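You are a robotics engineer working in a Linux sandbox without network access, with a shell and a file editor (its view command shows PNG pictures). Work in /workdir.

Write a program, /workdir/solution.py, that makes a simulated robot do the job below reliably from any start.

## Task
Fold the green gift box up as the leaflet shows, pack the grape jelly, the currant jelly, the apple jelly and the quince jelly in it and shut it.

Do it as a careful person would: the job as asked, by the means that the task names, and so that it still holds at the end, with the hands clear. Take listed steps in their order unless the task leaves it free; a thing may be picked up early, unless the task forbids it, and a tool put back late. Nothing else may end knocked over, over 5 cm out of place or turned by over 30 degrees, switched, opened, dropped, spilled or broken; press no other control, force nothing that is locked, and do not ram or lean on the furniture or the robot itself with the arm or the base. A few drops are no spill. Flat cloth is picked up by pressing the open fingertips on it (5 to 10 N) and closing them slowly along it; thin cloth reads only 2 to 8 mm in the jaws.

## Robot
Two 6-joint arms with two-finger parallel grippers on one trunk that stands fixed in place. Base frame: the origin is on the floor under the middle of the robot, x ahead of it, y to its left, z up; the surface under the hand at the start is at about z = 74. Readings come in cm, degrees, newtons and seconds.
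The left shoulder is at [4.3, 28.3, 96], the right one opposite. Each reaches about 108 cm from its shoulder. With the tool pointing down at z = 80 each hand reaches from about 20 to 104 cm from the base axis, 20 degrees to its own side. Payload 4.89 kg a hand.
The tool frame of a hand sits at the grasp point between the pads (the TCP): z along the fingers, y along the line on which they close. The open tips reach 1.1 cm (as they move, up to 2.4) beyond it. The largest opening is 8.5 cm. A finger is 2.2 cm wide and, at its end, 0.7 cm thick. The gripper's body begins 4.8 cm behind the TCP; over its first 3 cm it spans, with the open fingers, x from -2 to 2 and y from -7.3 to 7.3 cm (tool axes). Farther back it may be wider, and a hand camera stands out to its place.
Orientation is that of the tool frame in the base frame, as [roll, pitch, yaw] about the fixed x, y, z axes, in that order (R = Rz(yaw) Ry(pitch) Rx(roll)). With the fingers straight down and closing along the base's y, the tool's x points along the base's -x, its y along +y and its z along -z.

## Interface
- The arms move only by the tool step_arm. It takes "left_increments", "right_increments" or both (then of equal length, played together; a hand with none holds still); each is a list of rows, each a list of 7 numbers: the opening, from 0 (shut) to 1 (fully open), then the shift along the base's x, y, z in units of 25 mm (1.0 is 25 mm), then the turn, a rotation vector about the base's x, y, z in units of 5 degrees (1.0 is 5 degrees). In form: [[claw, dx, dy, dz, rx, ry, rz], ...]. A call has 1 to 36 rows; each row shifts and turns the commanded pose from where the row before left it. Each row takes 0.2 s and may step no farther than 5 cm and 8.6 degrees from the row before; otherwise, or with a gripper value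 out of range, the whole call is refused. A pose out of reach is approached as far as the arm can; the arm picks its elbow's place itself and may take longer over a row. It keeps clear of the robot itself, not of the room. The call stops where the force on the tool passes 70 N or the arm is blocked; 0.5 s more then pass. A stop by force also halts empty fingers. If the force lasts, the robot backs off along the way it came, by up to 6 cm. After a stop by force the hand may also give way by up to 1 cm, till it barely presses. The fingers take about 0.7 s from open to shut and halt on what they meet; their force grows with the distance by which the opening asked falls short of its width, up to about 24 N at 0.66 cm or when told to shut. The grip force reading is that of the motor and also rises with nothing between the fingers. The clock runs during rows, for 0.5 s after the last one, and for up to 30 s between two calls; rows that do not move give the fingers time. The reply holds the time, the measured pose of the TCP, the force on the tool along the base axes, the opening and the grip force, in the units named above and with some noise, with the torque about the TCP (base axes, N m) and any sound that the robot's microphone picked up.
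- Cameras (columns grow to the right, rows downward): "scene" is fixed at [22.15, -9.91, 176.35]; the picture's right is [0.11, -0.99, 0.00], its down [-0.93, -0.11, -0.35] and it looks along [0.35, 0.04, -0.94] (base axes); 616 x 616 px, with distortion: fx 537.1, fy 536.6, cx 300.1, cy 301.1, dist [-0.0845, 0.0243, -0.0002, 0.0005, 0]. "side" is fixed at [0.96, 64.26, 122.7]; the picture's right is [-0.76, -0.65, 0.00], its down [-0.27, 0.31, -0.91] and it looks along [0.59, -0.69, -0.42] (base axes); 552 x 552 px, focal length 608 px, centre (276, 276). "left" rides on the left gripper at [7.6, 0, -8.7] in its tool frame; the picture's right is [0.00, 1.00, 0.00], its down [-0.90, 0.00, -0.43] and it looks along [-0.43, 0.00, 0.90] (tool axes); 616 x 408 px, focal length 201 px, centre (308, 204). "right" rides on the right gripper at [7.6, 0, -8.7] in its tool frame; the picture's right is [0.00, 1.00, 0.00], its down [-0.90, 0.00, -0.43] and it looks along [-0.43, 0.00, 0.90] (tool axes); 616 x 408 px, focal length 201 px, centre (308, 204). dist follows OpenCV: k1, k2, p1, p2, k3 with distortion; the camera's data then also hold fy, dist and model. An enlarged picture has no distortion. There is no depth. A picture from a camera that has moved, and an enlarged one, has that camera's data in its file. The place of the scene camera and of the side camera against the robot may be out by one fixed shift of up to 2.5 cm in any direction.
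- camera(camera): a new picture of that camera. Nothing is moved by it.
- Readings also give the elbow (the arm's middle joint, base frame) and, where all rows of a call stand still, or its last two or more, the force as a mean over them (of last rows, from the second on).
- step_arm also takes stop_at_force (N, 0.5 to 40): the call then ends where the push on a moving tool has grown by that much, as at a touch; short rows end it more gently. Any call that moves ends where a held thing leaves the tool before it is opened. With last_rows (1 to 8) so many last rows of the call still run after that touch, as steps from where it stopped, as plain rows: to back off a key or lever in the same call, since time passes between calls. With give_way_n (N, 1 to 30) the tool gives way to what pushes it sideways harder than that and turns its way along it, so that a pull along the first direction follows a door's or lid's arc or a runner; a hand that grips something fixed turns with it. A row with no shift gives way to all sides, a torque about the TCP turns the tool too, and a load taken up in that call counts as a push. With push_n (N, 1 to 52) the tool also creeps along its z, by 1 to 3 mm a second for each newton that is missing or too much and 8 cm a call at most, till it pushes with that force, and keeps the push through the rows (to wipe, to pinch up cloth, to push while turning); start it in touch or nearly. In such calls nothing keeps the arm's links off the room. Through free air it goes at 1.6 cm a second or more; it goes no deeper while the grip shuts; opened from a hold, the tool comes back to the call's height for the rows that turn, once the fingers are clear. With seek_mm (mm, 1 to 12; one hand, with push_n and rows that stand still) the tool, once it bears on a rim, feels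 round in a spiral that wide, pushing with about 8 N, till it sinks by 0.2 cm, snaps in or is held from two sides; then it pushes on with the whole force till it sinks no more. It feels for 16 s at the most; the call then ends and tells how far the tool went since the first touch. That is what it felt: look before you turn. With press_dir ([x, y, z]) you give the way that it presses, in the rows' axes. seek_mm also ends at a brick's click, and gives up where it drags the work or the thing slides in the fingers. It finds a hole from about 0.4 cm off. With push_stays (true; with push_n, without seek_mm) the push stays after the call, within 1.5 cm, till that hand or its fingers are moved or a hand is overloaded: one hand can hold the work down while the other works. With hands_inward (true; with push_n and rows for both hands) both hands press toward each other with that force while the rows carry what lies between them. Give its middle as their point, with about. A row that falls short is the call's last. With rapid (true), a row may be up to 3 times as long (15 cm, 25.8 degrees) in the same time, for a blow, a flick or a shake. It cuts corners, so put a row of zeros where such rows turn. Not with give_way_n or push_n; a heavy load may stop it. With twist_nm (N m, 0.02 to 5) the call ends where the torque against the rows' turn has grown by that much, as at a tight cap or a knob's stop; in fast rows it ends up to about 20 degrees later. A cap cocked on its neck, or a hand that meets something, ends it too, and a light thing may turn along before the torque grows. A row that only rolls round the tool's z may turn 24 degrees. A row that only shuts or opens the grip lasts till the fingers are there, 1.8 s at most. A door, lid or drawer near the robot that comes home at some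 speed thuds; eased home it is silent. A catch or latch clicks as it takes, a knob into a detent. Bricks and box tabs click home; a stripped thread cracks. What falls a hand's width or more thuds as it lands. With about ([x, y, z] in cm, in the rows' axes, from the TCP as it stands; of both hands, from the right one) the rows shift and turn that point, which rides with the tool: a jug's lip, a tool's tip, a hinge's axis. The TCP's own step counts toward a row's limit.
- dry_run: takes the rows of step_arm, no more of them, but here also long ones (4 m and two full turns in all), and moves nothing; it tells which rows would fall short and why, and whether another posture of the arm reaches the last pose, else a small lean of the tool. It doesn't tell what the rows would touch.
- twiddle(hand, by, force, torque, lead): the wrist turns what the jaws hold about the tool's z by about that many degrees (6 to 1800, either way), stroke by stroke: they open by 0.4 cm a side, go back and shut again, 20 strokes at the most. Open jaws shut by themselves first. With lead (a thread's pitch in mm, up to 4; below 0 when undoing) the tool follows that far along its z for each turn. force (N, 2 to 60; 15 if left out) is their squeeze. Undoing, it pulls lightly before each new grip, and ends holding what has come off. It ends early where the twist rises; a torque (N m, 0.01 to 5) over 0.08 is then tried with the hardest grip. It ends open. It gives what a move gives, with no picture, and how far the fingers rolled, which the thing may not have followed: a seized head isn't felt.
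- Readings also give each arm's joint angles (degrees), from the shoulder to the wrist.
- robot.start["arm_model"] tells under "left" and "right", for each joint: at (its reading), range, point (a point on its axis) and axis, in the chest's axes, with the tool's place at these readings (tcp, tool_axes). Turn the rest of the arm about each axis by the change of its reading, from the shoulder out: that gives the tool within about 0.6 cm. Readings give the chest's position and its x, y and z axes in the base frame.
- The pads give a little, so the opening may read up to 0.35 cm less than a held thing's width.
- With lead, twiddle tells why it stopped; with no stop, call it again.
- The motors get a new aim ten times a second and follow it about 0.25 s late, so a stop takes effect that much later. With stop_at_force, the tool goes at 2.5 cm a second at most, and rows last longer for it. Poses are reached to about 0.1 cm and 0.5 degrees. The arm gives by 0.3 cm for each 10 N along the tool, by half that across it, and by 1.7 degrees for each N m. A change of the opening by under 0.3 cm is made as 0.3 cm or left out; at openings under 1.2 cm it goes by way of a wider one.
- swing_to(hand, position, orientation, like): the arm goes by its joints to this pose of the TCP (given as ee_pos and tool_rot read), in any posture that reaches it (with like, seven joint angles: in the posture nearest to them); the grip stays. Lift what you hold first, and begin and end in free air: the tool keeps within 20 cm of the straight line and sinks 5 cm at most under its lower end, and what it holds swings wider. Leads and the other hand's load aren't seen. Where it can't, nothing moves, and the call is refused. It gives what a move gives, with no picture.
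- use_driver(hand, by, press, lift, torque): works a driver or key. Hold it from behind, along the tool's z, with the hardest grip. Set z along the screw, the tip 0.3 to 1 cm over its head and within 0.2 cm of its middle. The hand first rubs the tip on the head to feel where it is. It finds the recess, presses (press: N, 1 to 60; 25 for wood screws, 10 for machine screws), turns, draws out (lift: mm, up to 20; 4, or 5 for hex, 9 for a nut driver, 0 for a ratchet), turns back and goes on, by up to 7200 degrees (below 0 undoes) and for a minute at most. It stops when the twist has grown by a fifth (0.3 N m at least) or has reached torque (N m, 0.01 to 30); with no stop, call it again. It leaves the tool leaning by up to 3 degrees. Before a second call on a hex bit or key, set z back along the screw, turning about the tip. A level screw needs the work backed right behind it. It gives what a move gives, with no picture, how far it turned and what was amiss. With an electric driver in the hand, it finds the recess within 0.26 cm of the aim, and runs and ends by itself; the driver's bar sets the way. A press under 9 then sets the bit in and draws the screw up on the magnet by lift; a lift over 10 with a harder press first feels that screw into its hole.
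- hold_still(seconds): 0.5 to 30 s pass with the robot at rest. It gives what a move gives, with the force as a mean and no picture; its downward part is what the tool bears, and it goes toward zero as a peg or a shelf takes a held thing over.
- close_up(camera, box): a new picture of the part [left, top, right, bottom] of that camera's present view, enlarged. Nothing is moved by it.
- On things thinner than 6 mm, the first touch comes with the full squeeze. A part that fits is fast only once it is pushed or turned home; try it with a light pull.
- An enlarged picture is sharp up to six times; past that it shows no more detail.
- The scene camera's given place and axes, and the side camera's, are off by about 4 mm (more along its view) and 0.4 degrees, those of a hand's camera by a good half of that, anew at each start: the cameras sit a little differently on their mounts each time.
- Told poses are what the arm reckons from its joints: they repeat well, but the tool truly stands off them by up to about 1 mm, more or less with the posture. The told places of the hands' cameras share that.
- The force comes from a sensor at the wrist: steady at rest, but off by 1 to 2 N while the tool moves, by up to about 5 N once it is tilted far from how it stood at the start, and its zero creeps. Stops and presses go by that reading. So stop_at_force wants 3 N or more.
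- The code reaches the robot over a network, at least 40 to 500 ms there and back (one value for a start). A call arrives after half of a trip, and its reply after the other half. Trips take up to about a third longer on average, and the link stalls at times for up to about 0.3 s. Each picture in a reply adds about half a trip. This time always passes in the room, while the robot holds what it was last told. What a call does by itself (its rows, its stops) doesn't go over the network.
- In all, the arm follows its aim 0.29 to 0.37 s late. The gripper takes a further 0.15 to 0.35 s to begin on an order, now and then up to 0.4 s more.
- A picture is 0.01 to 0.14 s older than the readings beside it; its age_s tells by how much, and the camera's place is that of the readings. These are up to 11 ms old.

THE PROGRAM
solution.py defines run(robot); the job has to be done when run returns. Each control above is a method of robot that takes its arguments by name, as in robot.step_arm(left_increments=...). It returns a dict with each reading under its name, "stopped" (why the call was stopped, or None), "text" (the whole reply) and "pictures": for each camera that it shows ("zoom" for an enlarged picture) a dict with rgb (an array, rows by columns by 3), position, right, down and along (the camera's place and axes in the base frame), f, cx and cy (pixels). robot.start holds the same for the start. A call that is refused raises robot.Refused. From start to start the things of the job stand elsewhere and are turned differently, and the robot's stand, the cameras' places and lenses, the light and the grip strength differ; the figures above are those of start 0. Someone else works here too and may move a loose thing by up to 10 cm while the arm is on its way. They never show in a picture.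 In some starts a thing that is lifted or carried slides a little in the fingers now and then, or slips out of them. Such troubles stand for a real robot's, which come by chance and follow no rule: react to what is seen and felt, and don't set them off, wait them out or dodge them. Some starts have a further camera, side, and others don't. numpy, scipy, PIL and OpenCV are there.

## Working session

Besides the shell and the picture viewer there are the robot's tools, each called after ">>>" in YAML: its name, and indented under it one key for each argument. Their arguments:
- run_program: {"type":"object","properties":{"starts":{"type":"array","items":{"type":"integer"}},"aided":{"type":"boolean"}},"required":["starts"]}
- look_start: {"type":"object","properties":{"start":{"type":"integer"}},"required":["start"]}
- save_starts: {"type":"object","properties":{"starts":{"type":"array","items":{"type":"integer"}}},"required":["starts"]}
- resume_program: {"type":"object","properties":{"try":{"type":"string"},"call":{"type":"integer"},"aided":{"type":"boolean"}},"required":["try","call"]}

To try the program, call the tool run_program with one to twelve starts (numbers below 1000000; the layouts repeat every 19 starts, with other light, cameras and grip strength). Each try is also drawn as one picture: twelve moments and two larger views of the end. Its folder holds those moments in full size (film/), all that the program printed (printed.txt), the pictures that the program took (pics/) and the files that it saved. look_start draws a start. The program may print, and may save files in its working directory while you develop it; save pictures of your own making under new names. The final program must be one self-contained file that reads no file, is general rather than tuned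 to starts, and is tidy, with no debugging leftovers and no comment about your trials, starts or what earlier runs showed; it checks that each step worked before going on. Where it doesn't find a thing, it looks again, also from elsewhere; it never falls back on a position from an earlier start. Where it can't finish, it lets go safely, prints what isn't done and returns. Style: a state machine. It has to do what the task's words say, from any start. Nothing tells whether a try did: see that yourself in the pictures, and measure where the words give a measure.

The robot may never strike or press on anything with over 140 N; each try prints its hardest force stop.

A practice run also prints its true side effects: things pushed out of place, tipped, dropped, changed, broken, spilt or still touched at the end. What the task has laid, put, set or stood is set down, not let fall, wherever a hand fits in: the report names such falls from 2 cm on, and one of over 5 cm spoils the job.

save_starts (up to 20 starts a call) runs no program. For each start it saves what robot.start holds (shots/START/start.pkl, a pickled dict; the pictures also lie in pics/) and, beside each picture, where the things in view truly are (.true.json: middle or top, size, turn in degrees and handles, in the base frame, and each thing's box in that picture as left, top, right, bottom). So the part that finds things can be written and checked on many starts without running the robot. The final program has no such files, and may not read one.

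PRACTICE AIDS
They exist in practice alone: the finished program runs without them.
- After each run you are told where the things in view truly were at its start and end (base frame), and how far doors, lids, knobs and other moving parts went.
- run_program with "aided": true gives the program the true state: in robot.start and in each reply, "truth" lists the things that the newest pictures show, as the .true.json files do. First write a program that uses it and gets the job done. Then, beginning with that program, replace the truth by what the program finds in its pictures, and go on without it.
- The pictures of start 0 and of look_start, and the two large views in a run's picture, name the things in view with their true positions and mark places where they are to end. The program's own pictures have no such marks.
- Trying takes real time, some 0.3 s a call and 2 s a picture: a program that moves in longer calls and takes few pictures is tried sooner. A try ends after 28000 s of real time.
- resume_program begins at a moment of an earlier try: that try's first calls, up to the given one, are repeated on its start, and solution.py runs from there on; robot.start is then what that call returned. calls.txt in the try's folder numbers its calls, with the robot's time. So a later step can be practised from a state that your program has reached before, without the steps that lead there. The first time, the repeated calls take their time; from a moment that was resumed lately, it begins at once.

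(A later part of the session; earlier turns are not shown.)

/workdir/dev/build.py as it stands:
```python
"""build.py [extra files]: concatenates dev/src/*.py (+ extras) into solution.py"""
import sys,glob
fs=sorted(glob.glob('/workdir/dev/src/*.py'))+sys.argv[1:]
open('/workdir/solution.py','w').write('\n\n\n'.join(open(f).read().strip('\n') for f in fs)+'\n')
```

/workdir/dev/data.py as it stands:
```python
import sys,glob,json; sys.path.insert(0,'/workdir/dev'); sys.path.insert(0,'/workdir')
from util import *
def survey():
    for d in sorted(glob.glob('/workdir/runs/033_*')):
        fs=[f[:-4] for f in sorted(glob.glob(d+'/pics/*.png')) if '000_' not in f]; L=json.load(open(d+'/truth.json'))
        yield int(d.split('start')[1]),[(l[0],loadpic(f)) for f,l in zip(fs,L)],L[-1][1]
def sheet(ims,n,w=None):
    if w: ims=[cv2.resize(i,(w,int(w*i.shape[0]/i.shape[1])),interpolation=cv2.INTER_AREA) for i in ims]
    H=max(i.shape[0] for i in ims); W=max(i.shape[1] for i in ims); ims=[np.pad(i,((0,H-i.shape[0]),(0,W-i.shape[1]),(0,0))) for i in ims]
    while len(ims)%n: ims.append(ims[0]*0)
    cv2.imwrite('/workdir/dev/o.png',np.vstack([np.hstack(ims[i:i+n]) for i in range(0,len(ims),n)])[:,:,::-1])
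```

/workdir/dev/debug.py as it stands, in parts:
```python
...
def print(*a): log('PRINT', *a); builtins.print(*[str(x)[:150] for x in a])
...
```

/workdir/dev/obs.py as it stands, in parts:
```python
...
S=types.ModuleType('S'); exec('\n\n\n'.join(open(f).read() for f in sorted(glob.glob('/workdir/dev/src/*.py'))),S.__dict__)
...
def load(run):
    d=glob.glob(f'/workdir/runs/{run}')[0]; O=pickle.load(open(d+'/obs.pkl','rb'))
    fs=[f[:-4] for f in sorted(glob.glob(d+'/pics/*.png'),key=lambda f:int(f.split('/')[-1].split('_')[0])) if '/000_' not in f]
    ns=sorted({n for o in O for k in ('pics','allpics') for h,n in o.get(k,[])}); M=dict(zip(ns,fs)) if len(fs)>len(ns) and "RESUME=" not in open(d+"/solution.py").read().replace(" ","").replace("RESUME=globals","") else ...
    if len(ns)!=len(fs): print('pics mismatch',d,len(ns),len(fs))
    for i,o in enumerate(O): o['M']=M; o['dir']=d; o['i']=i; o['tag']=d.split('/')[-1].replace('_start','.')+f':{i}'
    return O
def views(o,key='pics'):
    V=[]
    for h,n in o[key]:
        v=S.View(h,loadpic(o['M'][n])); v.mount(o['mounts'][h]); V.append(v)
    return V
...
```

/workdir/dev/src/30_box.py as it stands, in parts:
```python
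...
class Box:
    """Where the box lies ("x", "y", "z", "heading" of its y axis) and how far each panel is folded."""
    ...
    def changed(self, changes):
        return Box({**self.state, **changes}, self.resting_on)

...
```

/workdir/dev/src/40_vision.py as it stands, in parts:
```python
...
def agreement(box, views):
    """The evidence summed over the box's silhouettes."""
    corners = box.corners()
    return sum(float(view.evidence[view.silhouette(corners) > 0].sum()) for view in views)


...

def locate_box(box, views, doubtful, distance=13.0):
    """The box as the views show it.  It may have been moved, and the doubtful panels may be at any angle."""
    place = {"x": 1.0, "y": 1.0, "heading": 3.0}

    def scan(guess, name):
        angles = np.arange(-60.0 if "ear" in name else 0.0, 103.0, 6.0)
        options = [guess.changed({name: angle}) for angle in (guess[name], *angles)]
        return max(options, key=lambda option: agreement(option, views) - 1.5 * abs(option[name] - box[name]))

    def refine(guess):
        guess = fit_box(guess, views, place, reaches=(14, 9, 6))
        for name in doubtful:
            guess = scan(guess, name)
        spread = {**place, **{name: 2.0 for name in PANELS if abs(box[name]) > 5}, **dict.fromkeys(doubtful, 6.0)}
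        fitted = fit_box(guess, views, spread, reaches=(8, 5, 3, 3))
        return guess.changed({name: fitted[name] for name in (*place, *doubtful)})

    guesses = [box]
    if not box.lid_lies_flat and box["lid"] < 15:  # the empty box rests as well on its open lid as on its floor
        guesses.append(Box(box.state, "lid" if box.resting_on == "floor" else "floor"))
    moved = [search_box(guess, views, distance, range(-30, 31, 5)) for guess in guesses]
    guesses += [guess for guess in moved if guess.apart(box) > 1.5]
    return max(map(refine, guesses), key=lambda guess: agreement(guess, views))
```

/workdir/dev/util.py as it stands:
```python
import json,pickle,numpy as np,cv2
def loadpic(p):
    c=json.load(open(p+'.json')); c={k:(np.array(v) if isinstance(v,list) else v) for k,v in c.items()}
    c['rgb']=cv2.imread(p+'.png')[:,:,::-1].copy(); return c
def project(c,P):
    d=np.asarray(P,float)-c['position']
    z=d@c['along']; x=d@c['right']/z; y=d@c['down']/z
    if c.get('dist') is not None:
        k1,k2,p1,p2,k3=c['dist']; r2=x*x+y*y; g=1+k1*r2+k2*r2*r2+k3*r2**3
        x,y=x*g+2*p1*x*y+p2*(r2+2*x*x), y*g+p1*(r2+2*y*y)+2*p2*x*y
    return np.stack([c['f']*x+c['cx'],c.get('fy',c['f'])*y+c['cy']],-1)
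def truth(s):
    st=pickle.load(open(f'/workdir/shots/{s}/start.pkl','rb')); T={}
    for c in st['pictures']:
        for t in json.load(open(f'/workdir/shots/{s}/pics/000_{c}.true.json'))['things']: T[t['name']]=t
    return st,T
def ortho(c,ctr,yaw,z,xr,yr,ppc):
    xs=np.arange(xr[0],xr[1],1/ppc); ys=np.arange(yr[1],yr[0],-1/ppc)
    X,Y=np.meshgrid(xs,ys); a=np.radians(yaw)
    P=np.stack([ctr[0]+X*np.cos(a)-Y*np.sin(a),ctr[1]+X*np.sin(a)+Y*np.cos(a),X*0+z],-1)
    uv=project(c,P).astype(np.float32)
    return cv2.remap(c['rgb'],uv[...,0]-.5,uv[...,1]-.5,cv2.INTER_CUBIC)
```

```bash
cd /workdir; cat > dev/t22.py <<'EOF'
"""how well do the looks tell a folded panel from an unfolded one"""
from obs import *
for d in sorted(glob.glob('/workdir/runs/045_start*')+glob.glob('/workdir/runs/040_start4*')):
    O=load(d.split('/')[-1]); out=[]
    for o in O:
        D=o.get('doubtful') or []
        if not D or 'after' not in o or o['state'].startswith('pack'): continue
        V=views(o); b=S.Box(o['after'],o['on']); a=S.agreement(b,V)
        for n in D:
            if b[n]>20:
                ch={n:0.0} if 'ear' not in n else {n:-38.0}
                if 'side' in n: ch.update({k:0.0 for k in D})
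                out.append((''.join(w[0] for w in n.split())+('g' if 'wing' in n else ''),int(a-S.agreement(b.changed(ch),V))))
    print(d[-7:],' '.join(f'{k}:{v}' for k,v in out))
EOF
python dev/t22.py 2>&1 | grep -v mismatch | cut -c1-220
```

```text
start40 ns:26858 fs:3102 ffe:1706 nfe:1427 fbe:1812 nbe:1305 fw:9361 fw:7003 bw:16086 bw:3978 f:2936 fwg:1781 nwg:4383 bw:5641 bw:25074 l:38395
start41 ns:26434 fs:3127 ffe:1747 nfe:1295 fbe:1828 nbe:1459 fw:8720 fw:6660 bw:16781 bw:4275 f:3098 fwg:1699 nwg:3986 bw:5731 bw:25282 l:41556
start43 ns:24583 fs:2860 ffe:1773 nfe:1632 fbe:1801 nbe:1078 fw:9471 fw:6651 bw:16095 bw:4703 f:3381 fwg:1512 nwg:4221 bw:5373 bw:25299 l:38663
start45 ns:27658 fs:2861 ffe:1744 nfe:1696 fbe:1770 nbe:1267 fw:9689 fw:5495 bw:15455 bw:4075 f:3110 fwg:1682 nwg:4380 bw:5113 bw:24874 l:36913
start47 ns:21003 fs:2752 ffe:1696 nfe:1313 fbe:1795 nbe:1487 fw:7933 fw:6103 bw:16545 bw:4225 f:3519 fwg:1493 nwg:3261 bw:5484 bw:25583 l:41867
start49 ns:26819 fs:2944 ffe:1728 nfe:1418 fbe:1772 nbe:1484 fw:9145 fw:5920 bw:16158 bw:3682 f:3067 fwg:1616 nwg:4189 bw:5446 bw:25565 l:42525
start57 ns:25204 fs:3056 ffe:1611 nfe:1503 fbe:1709 nbe:1556 fw:9801 fw:6039 bw:16266 bw:4082 f:2896 fwg:1643 nwg:3711 bw:5631 bw:25354 l:41008
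start65 ns:26036 fs:3090 ffe:1649 nfe:1750 fbe:1728 nbe:1451 fw:9529 fw:6709 bw:15731 bw:4406 f:2918 fwg:1684 nwg:3954 bw:5481 bw:6152 bw:5418 bw:25288 l:37766
start82 ns:24464 fs:2874 ffe:1716 nfe:1387 fbe:1813 nbe:1293 fw:9618 fw:7831 bw:17931 bw:4284 f:3098 fwg:1717 nwg:4415 bw:6088 bw:25402 l:39717
start85 ns:21875 fs:3106 ffe:1689 nfe:1776 fbe:1786 nbe:1390 fw:9331 fw:6488 bw:16229 bw:4465 f:3305 fwg:1496 nwg:2362 bw:4894 bw:25009 l:39291
start86 ns:27604 fs:3036 ffe:1846 nfe:1147 fbe:1885 nbe:1222 fw:9091 fw:6828 bw:18556 bw:4212 f:3606 fwg:1530 nwg:4129 bw:5662 bw:25358 l:46023
start88 ns:24775 fs:-581 fs:2952 ffe:1757 nfe:1488 fbe:1767 nbe:1288 fw:9581 fw:7048 bw:16102 bw:7840 bw:15187 bw:7694 bw:15339 bw:4221 f:2670 fwg:1398 nwg:4212 bw:5972
start93 ns:23609 fs:3131 ffe:1719 nfe:1478 fbe:1777 nbe:1354 fw:9083 fw:7169 bw:17105 bw:4152 f:3052 fwg:1450 nwg:4145 bw:5570 bw:24084 l:38997
start94 ns:28092 fs:2970 ffe:1690 nfe:1643 fbe:1738 nbe:1286 fw:10054 fw:7678 bw:16093 bw:4076 f:2215 fwg:1466 nwg:4670 bw:4937 bw:23533 l:38879
start99 ns:25031 fs:3005 ffe:1671 nfe:1542 fbe:1721 nbe:1337 fw:9622 fw:7447 bw:16076 bw:4171 f:1926 fwg:1422 nwg:3779 bw:5928
```

```bash
cd /workdir; python dev/build.py; grep -c "Debug\|pickle" solution.py; python -c "import solution"; cp solution.py dev/v1_clean.py; ls runs | grep -o "start[0-9]*" | sed 's/start//' | sort -n | uniq | tail -5
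```

```text
0
86
88
93
94
99
```

>>> run_program:
  starts: [100,101,102,103,104,105,106,107,108,109,110,111]

```text
start 100: the program ran to its end; ended at 714 s after 344 calls; force stops 0; side effects: none; picture: runs/048_start100/film.png
truly, at the start (base frame, cm): green gift box middle [66.6, 6.7, 74.1], turned 168.0 degrees; grape jelly middle [78.2, 27.2, 76.0], turned 128.0 degrees; green gift box inside top [66.5, 6.6, 74.3], turned 168.0 degrees; currant jelly middle [76.3, -39.0, 76.0], turned 91.0 degrees; apple jelly middle [53.6, 32.4, 76.0], turned 117.0 degrees; quince jelly middle [80.5, -25.4, 76.0], turned -111.0 degrees; green gift box inner wall middle [69.8, 22.1, 74.1], turned to -0.0 degrees (shut 90.0, open 0.0); green gift box wall top middle [69.2, 19.3, 74.1], turned to -0.0 degrees (shut 90.0, open 0.0); green gift box right front ear middle [57.7, 18.8, 74.1], turned to -0.0 degrees (shut 90.0, open 0.0); green gift box front wall middle [68.6, 16.5, 74.1], turned to -0.0 degrees (shut 90.0, open 0.0); green gift box lid flap middle [60.7, -21.1, 74.1], turned to 0.0 degrees (shut 90.0, open 0.0); green gift box right side middle [55.6, 9.0, 74.1], turned to -0.0 degrees (shut 90.0, open 0.0); green gift box lid middle [62.6, -12.3, 74.1], turned to 0.0 degrees (shut 90.0, open 0.0); green gift box left front ear middle [79.6, 14.2, 74.1], turned to -0.0 degrees (shut 90.0, open 0.0); green gift box left lid wing middle [72.4, -14.7, 74.1], turned to 0.0 degrees (shut 90.0, open 0.0); green gift box right lid wing middle [52.6, -10.5, 74.1], turned to 0.0 degrees (shut 90.0, open 0.0)
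truly, at the end (base frame, cm): green gift box middle [63.7, 4.3, 74.1], turned 179.0 degrees; grape jelly middle [67.1, 6.3, 76.3], turned -144.0 degrees; green gift box inside top [63.7, 4.1, 74.3], turned 179.0 degrees; currant jelly middle [67.0, 0.7, 76.3], turned -179.0 degrees; apple jelly middle [60.5, 6.1, 76.3], turned 27.0 degrees; quince jelly middle [60.2, 0.9, 76.3], turned 159.0 degrees; green gift box wall top middle [63.8, 11.4, 79.3], turned to 87.4 degrees (shut 90.0, open 0.0); green gift box back wall middle [63.6, -3.3, 76.7], turned to 87.6 degrees (shut 90.0, open 0.0); green gift box front wall middle [63.8, 11.7, 76.7], turned to 89.4 degrees (shut 90.0, open 0.0); green gift box inner wall middle [63.8, 11.0, 76.8], turned to 91.8 degrees (shut 90.0, open 0.0); green gift box lid flap middle [63.8, 10.5, 77.0], turned to 86.6 degrees (shut 90.0, open 0.0); green gift box right front ear middle [58.1, 11.4, 76.7], turned to 89.6 degrees (shut 90.0, open 0.0); green gift box left back ear middle [69.4, -2.9, 76.7], turned to 89.5 degrees (shut 90.0, open 0.0); green gift box left front ear middle [69.5, 11.3, 76.7], turned to 89.6 degrees (shut 90.0, open 0.0); green gift box right back ear middle [57.8, -2.8, 76.7], turned to 89.5 degrees (shut 90.0, open 0.0); green gift box lid middle [63.7, 3.5, 79.2], turned to 93.2 degrees (shut 90.0, open 0.0)
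truly, parts that move: green gift box inner wall turns from 90 (shut) to 0 (open) degrees: -0 at the start, -0 to 109.1 on the way, 91.8 at the end; green gift box wall top turns from 90 (shut) to 0 (open) degrees: -0 at the start, -0 to 97.9 on the way, 87.4 at the end; green gift box right front ear turns from 90 (shut) to 0 (open) degrees: -0 at the start, -72.8 to 153.1 on the way, 89.6 at the end; green gift box front wall turns from 90 (shut) to 0 (open) degrees: -0 at the start, -0 to 90.5 on the way, 89.4 at the end; green gift box lid flap turns from 90 (shut) to 0 (open) degrees: 0 at the start, 0 to 104.6 on the way, 86.6 at the end; green gift box right side turns from 90 (shut) to 0 (open) degrees: -0 at the start, -0 to 159.1 on the way, 90 at the end; green gift box lid turns from 90 (shut) to 0 (open) degrees: 0 at the start, -0.3 to 93.2 on the way, 93.2 at the end; green gift box left front ear turns from 90 (shut) to 0 (open) degrees: -0 at the start, -69.1 to 152.2 on the way, 89.6 at the end
The box is folded, packed and shut.

start 101: the program ran to its end; ended at 802 s after 372 calls; force stops 0; side effects: none; picture: runs/048_start101/film.png
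truly, at the start (base frame, cm): green gift box middle [63.9, 1.7, 74.1], turned -169.0 degrees; grape jelly middle [59.6, 31.8, 76.0], turned 16.0 degrees; green gift box inside top [63.9, 1.6, 74.3], turned -169.0 degrees; currant jelly middle [54.8, -32.3, 76.0], turned -116.0 degrees; apple jelly middle [82.9, 32.1, 76.0], turned 86.0 degrees; quince jelly middle [77.7, -35.2, 76.0], turned 25.0 degrees; green gift box inner wall middle [61.0, 17.2, 74.1], turned to -0.0 degrees (shut 90.0, open 0.0); green gift box right lid wing middle [57.5, -19.5, 74.1], turned to 0.0 degrees (shut 90.0, open 0.0); green gift box wall top middle [61.5, 14.4, 74.1], turned to -0.0 degrees (shut 90.0, open 0.0); green gift box lid flap middle [69.0, -26.2, 74.1], turned to 0.0 degrees (shut 90.0, open 0.0); green gift box lid middle [67.4, -17.4, 74.1], turned to 0.0 degrees (shut 90.0, open 0.0); green gift box right front ear middle [51.0, 9.5, 74.1], turned to -0.0 degrees (shut 90.0, open 0.0); green gift box front wall middle [62.0, 11.5, 74.1], turned to -0.0 degrees (shut 90.0, open 0.0); green gift box right back ear middle [54.7, -10.1, 74.1], turned to 0.0 degrees (shut 90.0, open 0.0); green gift box back wall middle [65.7, -8.1, 74.1], turned to -0.0 degrees (shut 90.0, open 0.0); green gift box left lid wing middle [77.4, -15.8, 74.1], turned to 0.0 degrees (shut 90.0, open 0.0)
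truly, at the end (base frame, cm): green gift box middle [68.7, 15.2, 74.1], turned 166.0 degrees; grape jelly middle [72.3, 16.2, 76.3], turned -89.0 degrees; green gift box inside top [68.6, 15.0, 74.3], turned 166.0 degrees; currant jelly middle [71.3, 10.9, 76.3], turned -41.0 degrees; apple jelly middle [65.8, 17.9, 76.3], turned -18.0 degrees; quince jelly middle [64.6, 12.6, 76.3], turned -76.0 degrees; green gift box wall top middle [70.4, 22.0, 79.3], turned to 90.3 degrees (shut 90.0, open 0.0); green gift box right front ear middle [64.9, 23.4, 76.7], turned to 89.6 degrees (shut 90.0, open 0.0); green gift box front wall middle [70.5, 22.4, 76.7], turned to 89.4 degrees (shut 90.0, open 0.0); green gift box inner wall middle [70.3, 21.7, 76.7], turned to 88.9 degrees (shut 90.0, open 0.0); green gift box lid flap middle [70.2, 21.2, 76.9], turned to 86.4 degrees (shut 90.0, open 0.0); green gift box left front ear middle [76.0, 20.6, 76.7], turned to 89.6 degrees (shut 90.0, open 0.0); leaflet middle [93.9, -7.4, 87.3], turned -105.0 degrees; green gift box lid middle [68.5, 14.5, 79.1], turned to 93.4 degrees (shut 90.0, open 0.0); green gift box right side middle [60.3, 17.3, 76.7], turned to 90.0 degrees (shut 90.0, open 0.0); green gift box left back ear middle [72.5, 6.9, 76.7], turned to 89.5 degrees (shut 90.0, open 0.0)
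truly, parts that move: green gift box inner wall turns from 90 (shut) to 0 (open) degrees: -0 at the start, -0 to 109 on the way, 88.9 at the end; green gift box right lid wing turns from 90 (shut) to 0 (open) degrees: 0 at the start, 0 to 156.7 on the way, 92.9 at the end; green gift box wall top turns from 90 (shut) to 0 (open) degrees: -0 at the start, -0 to 98 on the way, 90.3 at the end; green gift box lid flap turns from 90 (shut) to 0 (open) degrees: 0 at the start, 0 to 105.9 on the way, 86.4 at the end; green gift box lid turns from 90 (shut) to 0 (open) degrees: 0 at the start, -0.3 to 93.4 on the way, 93.4 at the end; green gift box right front ear turns from 90 (shut) to 0 (open) degrees: -0 at the start, -70.3 to 150 on the way, 89.6 at the end; green gift box front wall turns from 90 (shut) to 0 (open) degrees: -0 at the start, -0 to 90.5 on the way, 89.4 at the end; green gift box right back ear turns from 90 (shut) to 0 (open) degrees: 0 at the start, -70.2 to 154.9 on the way, 89.5 at the end
pack the quince jelly: the fingers missed the quince jelly
The box is folded, packed and shut.

start 102: the program ran to its end; ended at 750 s after 354 calls; force stops 0; side effects: none; picture: runs/048_start102/film.png
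truly, at the start (base frame, cm): green gift box middle [80.3, -7.1, 74.1], turned 178.0 degrees; grape jelly middle [76.3, 20.8, 76.0], turned 51.0 degrees; green gift box inside top [80.3, -7.3, 74.3], turned 178.0 degrees; currant jelly middle [97.8, -37.5, 76.0], turned 59.0 degrees; apple jelly middle [76.8, 27.9, 76.0], turned 178.0 degrees; quince jelly middle [70.6, -43.0, 76.0], turned 42.0 degrees; green gift box right lid wing middle [69.6, -26.6, 74.1], turned to 0.0 degrees (shut 90.0, open 0.0); green gift box right front ear middle [69.4, 3.2, 74.1], turned to -0.0 degrees (shut 90.0, open 0.0); green gift box right back ear middle [68.9, -16.7, 74.1], turned to 0.0 degrees (shut 90.0, open 0.0); green gift box lid flap middle [79.5, -35.5, 74.1], turned to 0.0 degrees (shut 90.0, open 0.0); green gift box lid middle [79.8, -26.5, 74.1], turned to 0.0 degrees (shut 90.0, open 0.0); green gift box right side middle [69.1, -6.8, 74.1], turned to -0.0 degrees (shut 90.0, open 0.0); green gift box inner wall middle [80.8, 8.6, 74.1], turned to -0.0 degrees (shut 90.0, open 0.0); green gift box wall top middle [80.7, 5.7, 74.1], turned to -0.0 degrees (shut 90.0, open 0.0); green gift box front wall middle [80.6, 2.8, 74.1], turned to -0.0 degrees (shut 90.0, open 0.0); green gift box back wall middle [80.1, -17.1, 74.1], turned to -0.0 degrees (shut 90.0, open 0.0)
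truly, at the end (base frame, cm): green gift box middle [71.3, -5.2, 74.1], turned -162.0 degrees; grape jelly middle [74.0, -2.2, 76.3], turned 115.0 degrees; green gift box inside top [71.3, -5.4, 74.3], turned -162.0 degrees; currant jelly middle [75.7, -7.7, 76.3], turned -13.0 degrees; apple jelly middle [67.5, -4.5, 76.3], turned -76.0 degrees; quince jelly middle [69.2, -9.7, 76.3], turned 34.0 degrees; green gift box wall top middle [69.1, 1.5, 79.3], turned to 86.3 degrees (shut 90.0, open 0.0); green gift box right back ear middle [68.0, -13.8, 76.7], turned to 89.5 degrees (shut 90.0, open 0.0); green gift box left front ear middle [74.5, 3.3, 76.7], turned to 89.6 degrees (shut 90.0, open 0.0); green gift box front wall middle [69.0, 1.8, 76.7], turned to 89.4 degrees (shut 90.0, open 0.0); green gift box back wall middle [73.6, -12.4, 76.7], turned to 87.6 degrees (shut 90.0, open 0.0); green gift box inner wall middle [69.2, 1.1, 76.8], turned to 92.9 degrees (shut 90.0, open 0.0); green gift box lid flap middle [69.3, 0.7, 77.0], turned to 86.9 degrees (shut 90.0, open 0.0); yellow round brick middle [69.5, -55.7, 75.2], turned -86.0 degrees; green gift box right front ear middle [63.6, -0.3, 76.7], turned to 89.6 degrees (shut 90.0, open 0.0); green gift box left back ear middle [79.0, -10.2, 76.7], turned to 89.5 degrees (shut 90.0, open 0.0)
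truly, parts that move: green gift box right lid wing turns from 90 (shut) to 0 (open) degrees: 0 at the start, 0 to 159.6 on the way, 94.6 at the end; green gift box right front ear turns from 90 (shut) to 0 (open) degrees: -0 at the start, -70.9 to 148 on the way, 89.6 at the end; green gift box right back ear turns from 90 (shut) to 0 (open) degrees: 0 at the start, -70.9 to 152.1 on the way, 89.5 at the end; green gift box lid flap turns from 90 (shut) to 0 (open) degrees: 0 at the start, 0 to 105.1 on the way, 86.9 at the end; green gift box lid turns from 90 (shut) to 0 (open) degrees: 0 at the start, -0.4 to 92.8 on the way, 92.8 at the end; green gift box right side turns from 90 (shut) to 0 (open) degrees: -0 at the start, -0 to 158.5 on the way, 90 at the end; green gift box inner wall turns from 90 (shut) to 0 (open) degrees: -0 at the start, -0 to 109 on the way, 92.9 at the end; green gift box wall top turns from 90 (shut) to 0 (open) degrees: -0 at the start, -0 to 98.2 on the way, 86.3 at the end
The box is folded, packed and shut.

start 103: the program ran to its end; ended at 906 s after 397 calls; force stops 0; side effects: none; picture: runs/048_start103/film.png
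truly, at the start (base frame, cm): green gift box middle [68.6, 10.6, 74.1], turned 157.0 degrees; grape jelly middle [69.8, 33.8, 76.0], turned 170.0 degrees; green gift box inside top [68.5, 10.4, 74.3], turned 157.0 degrees; currant jelly middle [69.2, -35.4, 76.0], turned 105.0 degrees; apple jelly middle [87.3, 27.2, 76.0], turned -77.0 degrees; quince jelly middle [76.2, -31.2, 76.0], turned 119.0 degrees; green gift box inner wall middle [74.7, 25.0, 74.1], turned to -0.0 degrees (shut 90.0, open 0.0); green gift box right front ear middle [62.1, 24.1, 74.1], turned to -0.0 degrees (shut 90.0, open 0.0); green gift box wall top middle [73.6, 22.4, 74.1], turned to -0.0 degrees (shut 90.0, open 0.0); green gift box front wall middle [72.5, 19.7, 74.1], turned to -0.0 degrees (shut 90.0, open 0.0); green gift box lid flap middle [57.5, -15.6, 74.1], turned to 0.0 degrees (shut 90.0, open 0.0); green gift box right side middle [58.2, 14.9, 74.1], turned to -0.0 degrees (shut 90.0, open 0.0); green gift box left front ear middle [82.8, 15.4, 74.1], turned to -0.0 degrees (shut 90.0, open 0.0); green gift box lid middle [61.0, -7.4, 74.1], turned to 0.0 degrees (shut 90.0, open 0.0); green gift box right lid wing middle [51.6, -3.7, 74.1], turned to 0.0 degrees (shut 90.0, open 0.0); green gift box left lid wing middle [70.2, -11.6, 74.1], turned to 0.0 degrees (shut 90.0, open 0.0)
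truly, at the end (base frame, cm): green gift box middle [68.1, 7.4, 74.1], turned -175.0 degrees; grape jelly middle [71.2, 9.8, 76.3], turned -95.0 degrees; green gift box inside top [68.1, 7.2, 74.3], turned -175.0 degrees; currant jelly middle [71.8, 4.0, 76.3], turned -161.0 degrees; apple jelly middle [64.5, 8.9, 76.3], turned -162.0 degrees; quince jelly middle [65.0, 3.6, 76.3], turned 34.0 degrees; green gift box wall top middle [67.4, 14.4, 79.3], turned to 87.7 degrees (shut 90.0, open 0.0); green gift box back wall middle [68.8, -0.1, 76.7], turned to 87.6 degrees (shut 90.0, open 0.0); green gift box front wall middle [67.4, 14.8, 76.7], turned to 89.4 degrees (shut 90.0, open 0.0); green gift box right back ear middle [63.0, -0.2, 76.7], turned to 89.5 degrees (shut 90.0, open 0.0); green gift box left front ear middle [73.1, 15.0, 76.7], turned to 89.6 degrees (shut 90.0, open 0.0); green gift box inner wall middle [67.4, 14.1, 76.8], turned to 91.5 degrees (shut 90.0, open 0.0); green gift box lid flap middle [67.5, 13.6, 76.9], turned to 86.4 degrees (shut 90.0, open 0.0); green gift box left back ear middle [74.5, 0.8, 76.7], turned to 89.5 degrees (shut 90.0, open 0.0); green gift box right front ear middle [61.7, 13.9, 76.7], turned to 89.6 degrees (shut 90.0, open 0.0); green gift box lid middle [68.1, 6.7, 79.1], turned to 93.3 degrees (shut 90.0, open 0.0)
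truly, parts that move: green gift box inner wall turns from 90 (shut) to 0 (open) degrees: -0 at the start, -0 to 108.9 on the way, 91.5 at the end; green gift box right front ear turns from 90 (shut) to 0 (open) degrees: -0 at the start, -73 to 148.2 on the way, 89.6 at the end; green gift box wall top turns from 90 (shut) to 0 (open) degrees: -0 at the start, -0 to 98.1 on the way, 87.7 at the end; green gift box front wall turns from 90 (shut) to 0 (open) degrees: -0 at the start, -0 to 90.5 on the way, 89.4 at the end; green gift box lid flap turns from 90 (shut) to 0 (open) degrees: 0 at the start, 0 to 106.6 on the way, 86.4 at the end; green gift box right side turns from 90 (shut) to 0 (open) degrees: -0 at the start, -0 to 159.2 on the way, 90 at the end; green gift box left front ear turns from 90 (shut) to 0 (open) degrees: -0 at the start, -68.2 to 153 on the way, 89.6 at the end; green gift box lid turns from 90 (shut) to 0 (open) degrees: 0 at the start, -0.7 to 93.3 on the way, 93.3 at the end
The box is folded, packed and shut.

start 104: the program ran to its end; ended at 888 s after 368 calls; force stops 0; side effects: none; picture: runs/048_start104/film.png
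truly, at the start (base frame, cm): green gift box middle [74.7, -4.5, 74.1], turned -177.0 degrees; grape jelly middle [65.4, 17.2, 76.0], turned 47.0 degrees; green gift box inside top [74.7, -4.7, 74.3], turned -177.0 degrees; currant jelly middle [86.7, -45.0, 76.0], turned -155.0 degrees; apple jelly middle [78.8, 20.2, 76.0], turned 85.0 degrees; quince jelly middle [82.5, -37.7, 76.0], turned 5.0 degrees; green gift box right front ear middle [63.1, 5.0, 74.1], turned to -0.0 degrees (shut 90.0, open 0.0); green gift box right lid wing middle [65.5, -24.7, 74.1], turned to 0.0 degrees (shut 90.0, open 0.0); green gift box right side middle [63.5, -5.0, 74.1], turned to -0.0 degrees (shut 90.0, open 0.0); green gift box inner wall middle [74.0, 11.2, 74.1], turned to -0.0 degrees (shut 90.0, open 0.0); green gift box lid flap middle [76.0, -32.9, 74.1], turned to 0.0 degrees (shut 90.0, open 0.0); green gift box wall top middle [74.2, 8.4, 74.1], turned to -0.0 degrees (shut 90.0, open 0.0); green gift box front wall middle [74.3, 5.5, 74.1], turned to -0.0 degrees (shut 90.0, open 0.0); green gift box lid middle [75.6, -23.9, 74.1], turned to 0.0 degrees (shut 90.0, open 0.0); green gift box right back ear middle [64.0, -14.9, 74.1], turned to 0.0 degrees (shut 90.0, open 0.0); yellow round brick middle [64.6, -60.6, 75.2], turned -86.0 degrees
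truly, at the end (base frame, cm): green gift box middle [70.8, -3.4, 74.1], turned 178.0 degrees; grape jelly middle [74.2, -1.4, 76.3], turned 135.0 degrees; green gift box inside top [70.8, -3.6, 74.3], turned 178.0 degrees; currant jelly middle [74.1, -7.0, 76.3], turned -59.0 degrees; apple jelly middle [67.8, -1.4, 76.3], turned -8.0 degrees; quince jelly middle [67.3, -6.8, 76.3], turned -85.0 degrees; green gift box wall top middle [71.1, 3.7, 79.3], turned to 87.5 degrees (shut 90.0, open 0.0); green gift box back wall middle [70.5, -10.9, 76.7], turned to 87.6 degrees (shut 90.0, open 0.0); green gift box front wall middle [71.1, 4.0, 76.7], turned to 89.4 degrees (shut 90.0, open 0.0); green gift box right front ear middle [65.4, 3.9, 76.7], turned to 89.6 degrees (shut 90.0, open 0.0); green gift box inner wall middle [71.1, 3.3, 76.8], turned to 91.7 degrees (shut 90.0, open 0.0); green gift box lid flap middle [71.0, 2.9, 77.0], turned to 86.8 degrees (shut 90.0, open 0.0); green gift box left back ear middle [76.2, -10.7, 76.7], turned to 89.5 degrees (shut 90.0, open 0.0); green gift box right back ear middle [64.7, -10.3, 76.7], turned to 89.5 degrees (shut 90.0, open 0.0); green gift box left front ear middle [76.8, 3.4, 76.7], turned to 89.6 degrees (shut 90.0, open 0.0); green gift box lid middle [70.7, -4.1, 79.2], turned to 92.9 degrees (shut 90.0, open 0.0)
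truly, parts that move: green gift box right front ear turns from 90 (shut) to 0 (open) degrees: -0 at the start, -72 to 146.8 on the way, 89.6 at the end; green gift box right lid wing turns from 90 (shut) to 0 (open) degrees: 0 at the start, 0 to 159.5 on the way, 94.7 at the end; green gift box right side turns from 90 (shut) to 0 (open) degrees: -0 at the start, -0 to 158.9 on the way, 90 at the end; green gift box inner wall turns from 90 (shut) to 0 (open) degrees: -0 at the start, -0 to 108.6 on the way, 91.7 at the end; green gift box lid flap turns from 90 (shut) to 0 (open) degrees: 0 at the start, 0 to 106.3 on the way, 86.8 at the end; green gift box wall top turns from 90 (shut) to 0 (open) degrees: -0 at the start, -0 to 98.2 on the way, 87.5 at the end; green gift box front wall turns from 90 (shut) to 0 (open) degrees: -0 at the start, -0 to 90.5 on the way, 89.4 at the end; green gift box lid turns from 90 (shut) to 0 (open) degrees: 0 at the start, -0.3 to 92.9 on the way, 92.9 at the end
pack the currant jelly: the move was stopped: stopped in row 3 (right hand): the held thing left the tool; the commanded pose is now the measured one
The box is folded, packed and shut.

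start 105: the program ran to its end; ended at 729 s after 372 calls; force stops 0; side effects: none; picture: runs/048_start105/film.png
truly, at the start (base frame, cm): green gift box middle [68.7, 1.5, 74.1], turned 148.0 degrees; grape jelly middle [58.2, 20.0, 76.0], turned 27.0 degrees; green gift box inside top [68.6, 1.4, 74.3], turned 148.0 degrees; currant jelly middle [58.3, -40.7, 76.0], turned 47.0 degrees; apple jelly middle [74.7, 27.9, 76.0], turned -176.0 degrees; quince jelly middle [92.4, -27.8, 76.0], turned 124.0 degrees; green gift box right front ear middle [64.6, 16.0, 74.1], turned to -0.0 degrees (shut 90.0, open 0.0); green gift box left lid wing middle [66.7, -20.6, 74.1], turned to 0.0 degrees (shut 90.0, open 0.0); green gift box inner wall middle [77.2, 14.8, 74.1], turned to -0.0 degrees (shut 90.0, open 0.0); green gift box lid flap middle [53.5, -22.5, 74.1], turned to 0.0 degrees (shut 90.0, open 0.0); green gift box wall top middle [75.6, 12.4, 74.1], turned to -0.0 degrees (shut 90.0, open 0.0); green gift box lid middle [58.3, -14.9, 74.1], turned to -0.0 degrees (shut 90.0, open 0.0); yellow round brick middle [64.6, -50.6, 75.2], turned -86.0 degrees; green gift box front wall middle [74.1, 10.0, 74.1], turned to -0.0 degrees (shut 90.0, open 0.0); black two-by-four brick middle [58.3, -52.1, 75.2], turned 93.0 degrees; green gift box left back ear middle [72.9, -12.9, 74.1], turned to 0.0 degrees (shut 90.0, open 0.0)
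truly, at the end (base frame, cm): green gift box middle [70.2, -4.9, 74.1], turned -179.0 degrees; grape jelly middle [73.6, -2.8, 76.3], turned 118.0 degrees; green gift box inside top [70.2, -5.0, 74.3], turned -179.0 degrees; currant jelly middle [73.8, -8.4, 76.3], turned -178.0 degrees; apple jelly middle [66.9, -3.1, 76.3], turned 95.0 degrees; quince jelly middle [66.8, -8.3, 76.3], turned 35.0 degrees; green gift box wall top middle [70.1, 2.2, 79.3], turned to 87.5 degrees (shut 90.0, open 0.0); yellow round brick middle [64.6, -50.6, 75.2], turned -86.0 degrees; green gift box back wall middle [70.3, -12.4, 76.7], turned to 87.6 degrees (shut 90.0, open 0.0); green gift box front wall middle [70.1, 2.6, 76.7], turned to 89.4 degrees (shut 90.0, open 0.0); green gift box inner wall middle [70.1, 1.9, 76.8], turned to 91.7 degrees (shut 90.0, open 0.0); red two-by-four building plate middle [71.3, -51.9, 74.5], turned -90.0 degrees; green gift box right back ear middle [64.5, -12.0, 76.7], turned to 89.5 degrees (shut 90.0, open 0.0); green gift box lid flap middle [70.1, 1.4, 76.9], turned to 86.5 degrees (shut 90.0, open 0.0); green gift box left front ear middle [75.8, 2.3, 76.7], turned to 89.6 degrees (shut 90.0, open 0.0); green gift box right front ear middle [64.4, 2.1, 76.7], turned to 89.6 degrees (shut 90.0, open 0.0)
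truly, parts that move: green gift box right front ear turns from 90 (shut) to 0 (open) degrees: -0 at the start, -71.3 to 151.1 on the way, 89.6 at the end; green gift box left lid wing turns from 90 (shut) to 0 (open) degrees: 0 at the start, 0 to 157.6 on the way, 93.2 at the end; green gift box inner wall turns from 90 (shut) to 0 (open) degrees: -0 at the start, -0 to 108.8 on the way, 91.7 at the end; green gift box lid flap turns from 90 (shut) to 0 (open) degrees: 0 at the start, 0 to 107.4 on the way, 86.5 at the end; green gift box wall top turns from 90 (shut) to 0 (open) degrees: -0 at the start, -0 to 98.1 on the way, 87.5 at the end; green gift box lid turns from 90 (shut) to 0 (open) degrees: -0 at the start, -0.4 to 93.2 on the way, 93.2 at the end; green gift box front wall turns from 90 (shut) to 0 (open) degrees: -0 at the start, -0 to 90.5 on the way, 89.4 at the end; green gift box left back ear turns from 90 (shut) to 0 (open) degrees: 0 at the start, -69.1 to 150.3 on the way, 89.5 at the end
The box is folded, packed and shut.

start 106: the program ran to its end; ended at 710 s after 338 calls; force stops 0; side effects: none; picture: runs/048_start106/film.png
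truly, at the start (base frame, cm): green gift box middle [69.6, 3.4, 74.1], turned -156.0 degrees; grape jelly middle [84.3, 20.5, 76.0], turned -94.0 degrees; green gift box inside top [69.7, 3.2, 74.3], turned -156.0 degrees; currant jelly middle [67.0, -33.1, 76.0], turned 123.0 degrees; apple jelly middle [87.1, 29.7, 76.0], turned 98.0 degrees; quince jelly middle [87.2, -39.0, 76.0], turned 101.0 degrees; green gift box inner wall middle [63.1, 17.7, 74.1], turned to -0.0 degrees (shut 90.0, open 0.0); green gift box right front ear middle [55.3, 7.8, 74.1], turned to -0.0 degrees (shut 90.0, open 0.0); green gift box wall top middle [64.3, 15.1, 74.1], turned to -0.0 degrees (shut 90.0, open 0.0); green gift box right lid wing middle [68.6, -18.8, 74.1], turned to 0.0 degrees (shut 90.0, open 0.0); green gift box front wall middle [65.5, 12.5, 74.1], turned to -0.0 degrees (shut 90.0, open 0.0); green gift box right back ear middle [63.5, -10.3, 74.1], turned to 0.0 degrees (shut 90.0, open 0.0); green gift box lid middle [77.7, -14.3, 74.1], turned to 0.0 degrees (shut 90.0, open 0.0); green gift box lid flap middle [81.4, -22.5, 74.1], turned to 0.0 degrees (shut 90.0, open 0.0); green gift box right side middle [59.4, -1.3, 74.1], turned to -0.0 degrees (shut 90.0, open 0.0); green gift box back wall middle [73.7, -5.7, 74.1], turned to -0.0 degrees (shut 90.0, open 0.0)
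truly, at the end (base frame, cm): green gift box middle [69.5, 2.6, 74.1], turned -171.0 degrees; grape jelly middle [72.4, 5.1, 76.3], turned 5.0 degrees; green gift box inside top [69.5, 2.4, 74.3], turned -171.0 degrees; currant jelly middle [73.5, -0.6, 76.3], turned -137.0 degrees; apple jelly middle [65.9, 3.9, 76.3], turned 18.0 degrees; quince jelly middle [66.7, -1.4, 76.3], turned 20.0 degrees; green gift box wall top middle [68.3, 9.6, 79.3], turned to 88.5 degrees (shut 90.0, open 0.0); green gift box left front ear middle [74.0, 10.5, 76.7], turned to 89.6 degrees (shut 90.0, open 0.0); green gift box front wall middle [68.3, 9.9, 76.7], turned to 89.4 degrees (shut 90.0, open 0.0); green gift box right back ear middle [64.9, -5.4, 76.7], turned to 89.5 degrees (shut 90.0, open 0.0); green gift box back wall middle [70.7, -4.8, 76.7], turned to 87.6 degrees (shut 90.0, open 0.0); green gift box inner wall middle [68.4, 9.2, 76.8], turned to 90.7 degrees (shut 90.0, open 0.0); green gift box lid flap middle [68.5, 8.8, 77.0], turned to 86.6 degrees (shut 90.0, open 0.0); green gift box right front ear middle [62.7, 8.7, 76.7], turned to 89.6 degrees (shut 90.0, open 0.0); green gift box left back ear middle [76.3, -3.5, 76.7], turned to 89.5 degrees (shut 90.0, open 0.0); green gift box lid middle [69.6, 1.9, 79.2], turned to 93.1 degrees (shut 90.0, open 0.0)
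truly, parts that move: green gift box inner wall turns from 90 (shut) to 0 (open) degrees: -0 at the start, -0 to 109 on the way, 90.7 at the end; green gift box right front ear turns from 90 (shut) to 0 (open) degrees: -0 at the start, -71.7 to 149.5 on the way, 89.6 at the end; green gift box wall top turns from 90 (shut) to 0 (open) degrees: -0 at the start, -0 to 98.2 on the way, 88.5 at the end; green gift box right lid wing turns from 90 (shut) to 0 (open) degrees: 0 at the start, 0 to 156.8 on the way, 92.8 at the end; green gift box front wall turns from 90 (shut) to 0 (open) degrees: -0 at the start, -0 to 90.5 on the way, 89.4 at the end; green gift box right back ear turns from 90 (shut) to 0 (open) degrees: 0 at the start, -71.6 to 152.3 on the way, 89.5 at the end; green gift box lid turns from 90 (shut) to 0 (open) degrees: 0 at the start, -0.3 to 93.1 on the way, 93.1 at the end; green gift box lid flap turns from 90 (shut) to 0 (open) degrees: 0 at the start, 0 to 106.7 on the way, 86.6 at the end
The box is folded, packed and shut.

start 107: the program ran to its end; ended at 1036 s after 555 calls; force stops 0; side effects: none; picture: runs/048_start107/film.png
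truly, at the start (base frame, cm): green gift box middle [74.2, -6.1, 74.1], turned 8.0 degrees; grape jelly middle [81.2, 25.9, 76.0], turned -105.0 degrees; green gift box inside top [74.2, -6.0, 74.3], turned 8.0 degrees; currant jelly middle [68.2, -37.3, 76.0], turned -137.0 degrees; apple jelly middle [88.8, 22.6, 76.0], turned -45.0 degrees; quince jelly middle [87.4, -46.5, 76.0], turned -60.0 degrees; black two-by-four brick middle [68.3, -57.2, 75.2], turned 93.0 degrees; yellow round brick middle [74.5, -55.7, 75.2], turned -86.0 degrees; green gift box left lid wing middle [61.4, 12.0, 74.1], turned to 0.0 degrees (shut 90.0, open 0.0); green gift box left front ear middle [64.5, -17.6, 74.1], turned to -0.0 degrees (shut 90.0, open 0.0); green gift box lid flap middle [70.2, 22.0, 74.1], turned to 0.0 degrees (shut 90.0, open 0.0); black round brick middle [74.5, -62.1, 75.2], turned 87.0 degrees; green gift box inner wall middle [76.4, -21.7, 74.1], turned to -0.0 degrees (shut 90.0, open 0.0); green gift box left back ear middle [61.7, 2.1, 74.1], turned to 0.0 degrees (shut 90.0, open 0.0); green gift box lid middle [71.5, 13.1, 74.1], turned to 0.0 degrees (shut 90.0, open 0.0); red two-by-four building plate middle [81.3, -57.0, 74.5], turned -90.0 degrees
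truly, at the end (base frame, cm): green gift box middle [79.7, -17.4, 74.1], turned 4.0 degrees; grape jelly middle [83.0, -12.9, 76.3], turned -111.0 degrees; green gift box inside top [79.7, -17.2, 74.3], turned 4.0 degrees; currant jelly middle [83.1, -18.2, 76.3], turned 136.0 degrees; apple jelly middle [76.1, -14.1, 76.3], turned -126.0 degrees; quince jelly middle [76.7, -19.5, 76.3], turned 36.0 degrees; yellow round brick middle [74.5, -55.7, 75.2], turned -86.0 degrees; black two-by-four brick middle [68.3, -57.2, 75.2], turned 93.0 degrees; red two-by-four building plate middle [81.3, -57.0, 74.5], turned -90.0 degrees; black round brick middle [74.5, -62.1, 75.2], turned 87.0 degrees; green gift box left front ear middle [74.5, -24.9, 76.7], turned to 89.6 degrees (shut 90.0, open 0.0); green gift box wall top middle [80.2, -24.5, 79.3], turned to 88.3 degrees (shut 90.0, open 0.0); green gift box front wall middle [80.2, -24.8, 76.7], turned to 89.4 degrees (shut 90.0, open 0.0); white two-by-three building plate middle [68.3, -66.3, 74.5], turned -92.0 degrees; green gift box inner wall middle [80.1, -24.1, 76.8], turned to 90.9 degrees (shut 90.0, open 0.0); green gift box lid flap middle [80.1, -23.7, 76.5], turned to 84.6 degrees (shut 90.0, open 0.0)
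truly, parts that move: green gift box left lid wing turns from 90 (shut) to 0 (open) degrees: 0 at the start, 0 to 157.2 on the way, 92.9 at the end; green gift box left front ear turns from 90 (shut) to 0 (open) degrees: -0 at the start, -71.3 to 150.4 on the way, 89.6 at the end; green gift box lid flap turns from 90 (shut) to 0 (open) degrees: 0 at the start, 0 to 106.5 on the way, 84.6 at the end; green gift box inner wall turns from 90 (shut) to 0 (open) degrees: -0 at the start, -0 to 108.6 on the way, 90.9 at the end; green gift box left back ear turns from 90 (shut) to 0 (open) degrees: 0 at the start, -71.2 to 150.5 on the way, 89.5 at the end; green gift box lid turns from 90 (shut) to 0 (open) degrees: 0 at the start, -1 to 95 on the way, 95 at the end; green gift box left side turns from 90 (shut) to 0 (open) degrees: -0 at the start, -0 to 158.6 on the way, 90.3 at the end; green gift box wall top turns from 90 (shut) to 0 (open) degrees: -0 at the start, -0 to 98.2 on the way, 88.3 at the end
pack the apple jelly: the box does not look as it should
pack the quince jelly: the move was stopped: stopped in row 3 (right hand): the held thing left the tool; the commanded pose is now the measured one
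shut the lid: the move was stopped: out of reach
shut the lid: something is in the hand's way
shut the lid: something is in the hand's way
shut the lid: something is in the hand's way
shut the lid: something is in the hand's way
shut the lid: something is in the hand's way
Not done: shut the lid

start 108: the program ran to its end; ended at 798 s after 365 calls; force stops 0; side effects: none; picture: runs/048_start108/film.png
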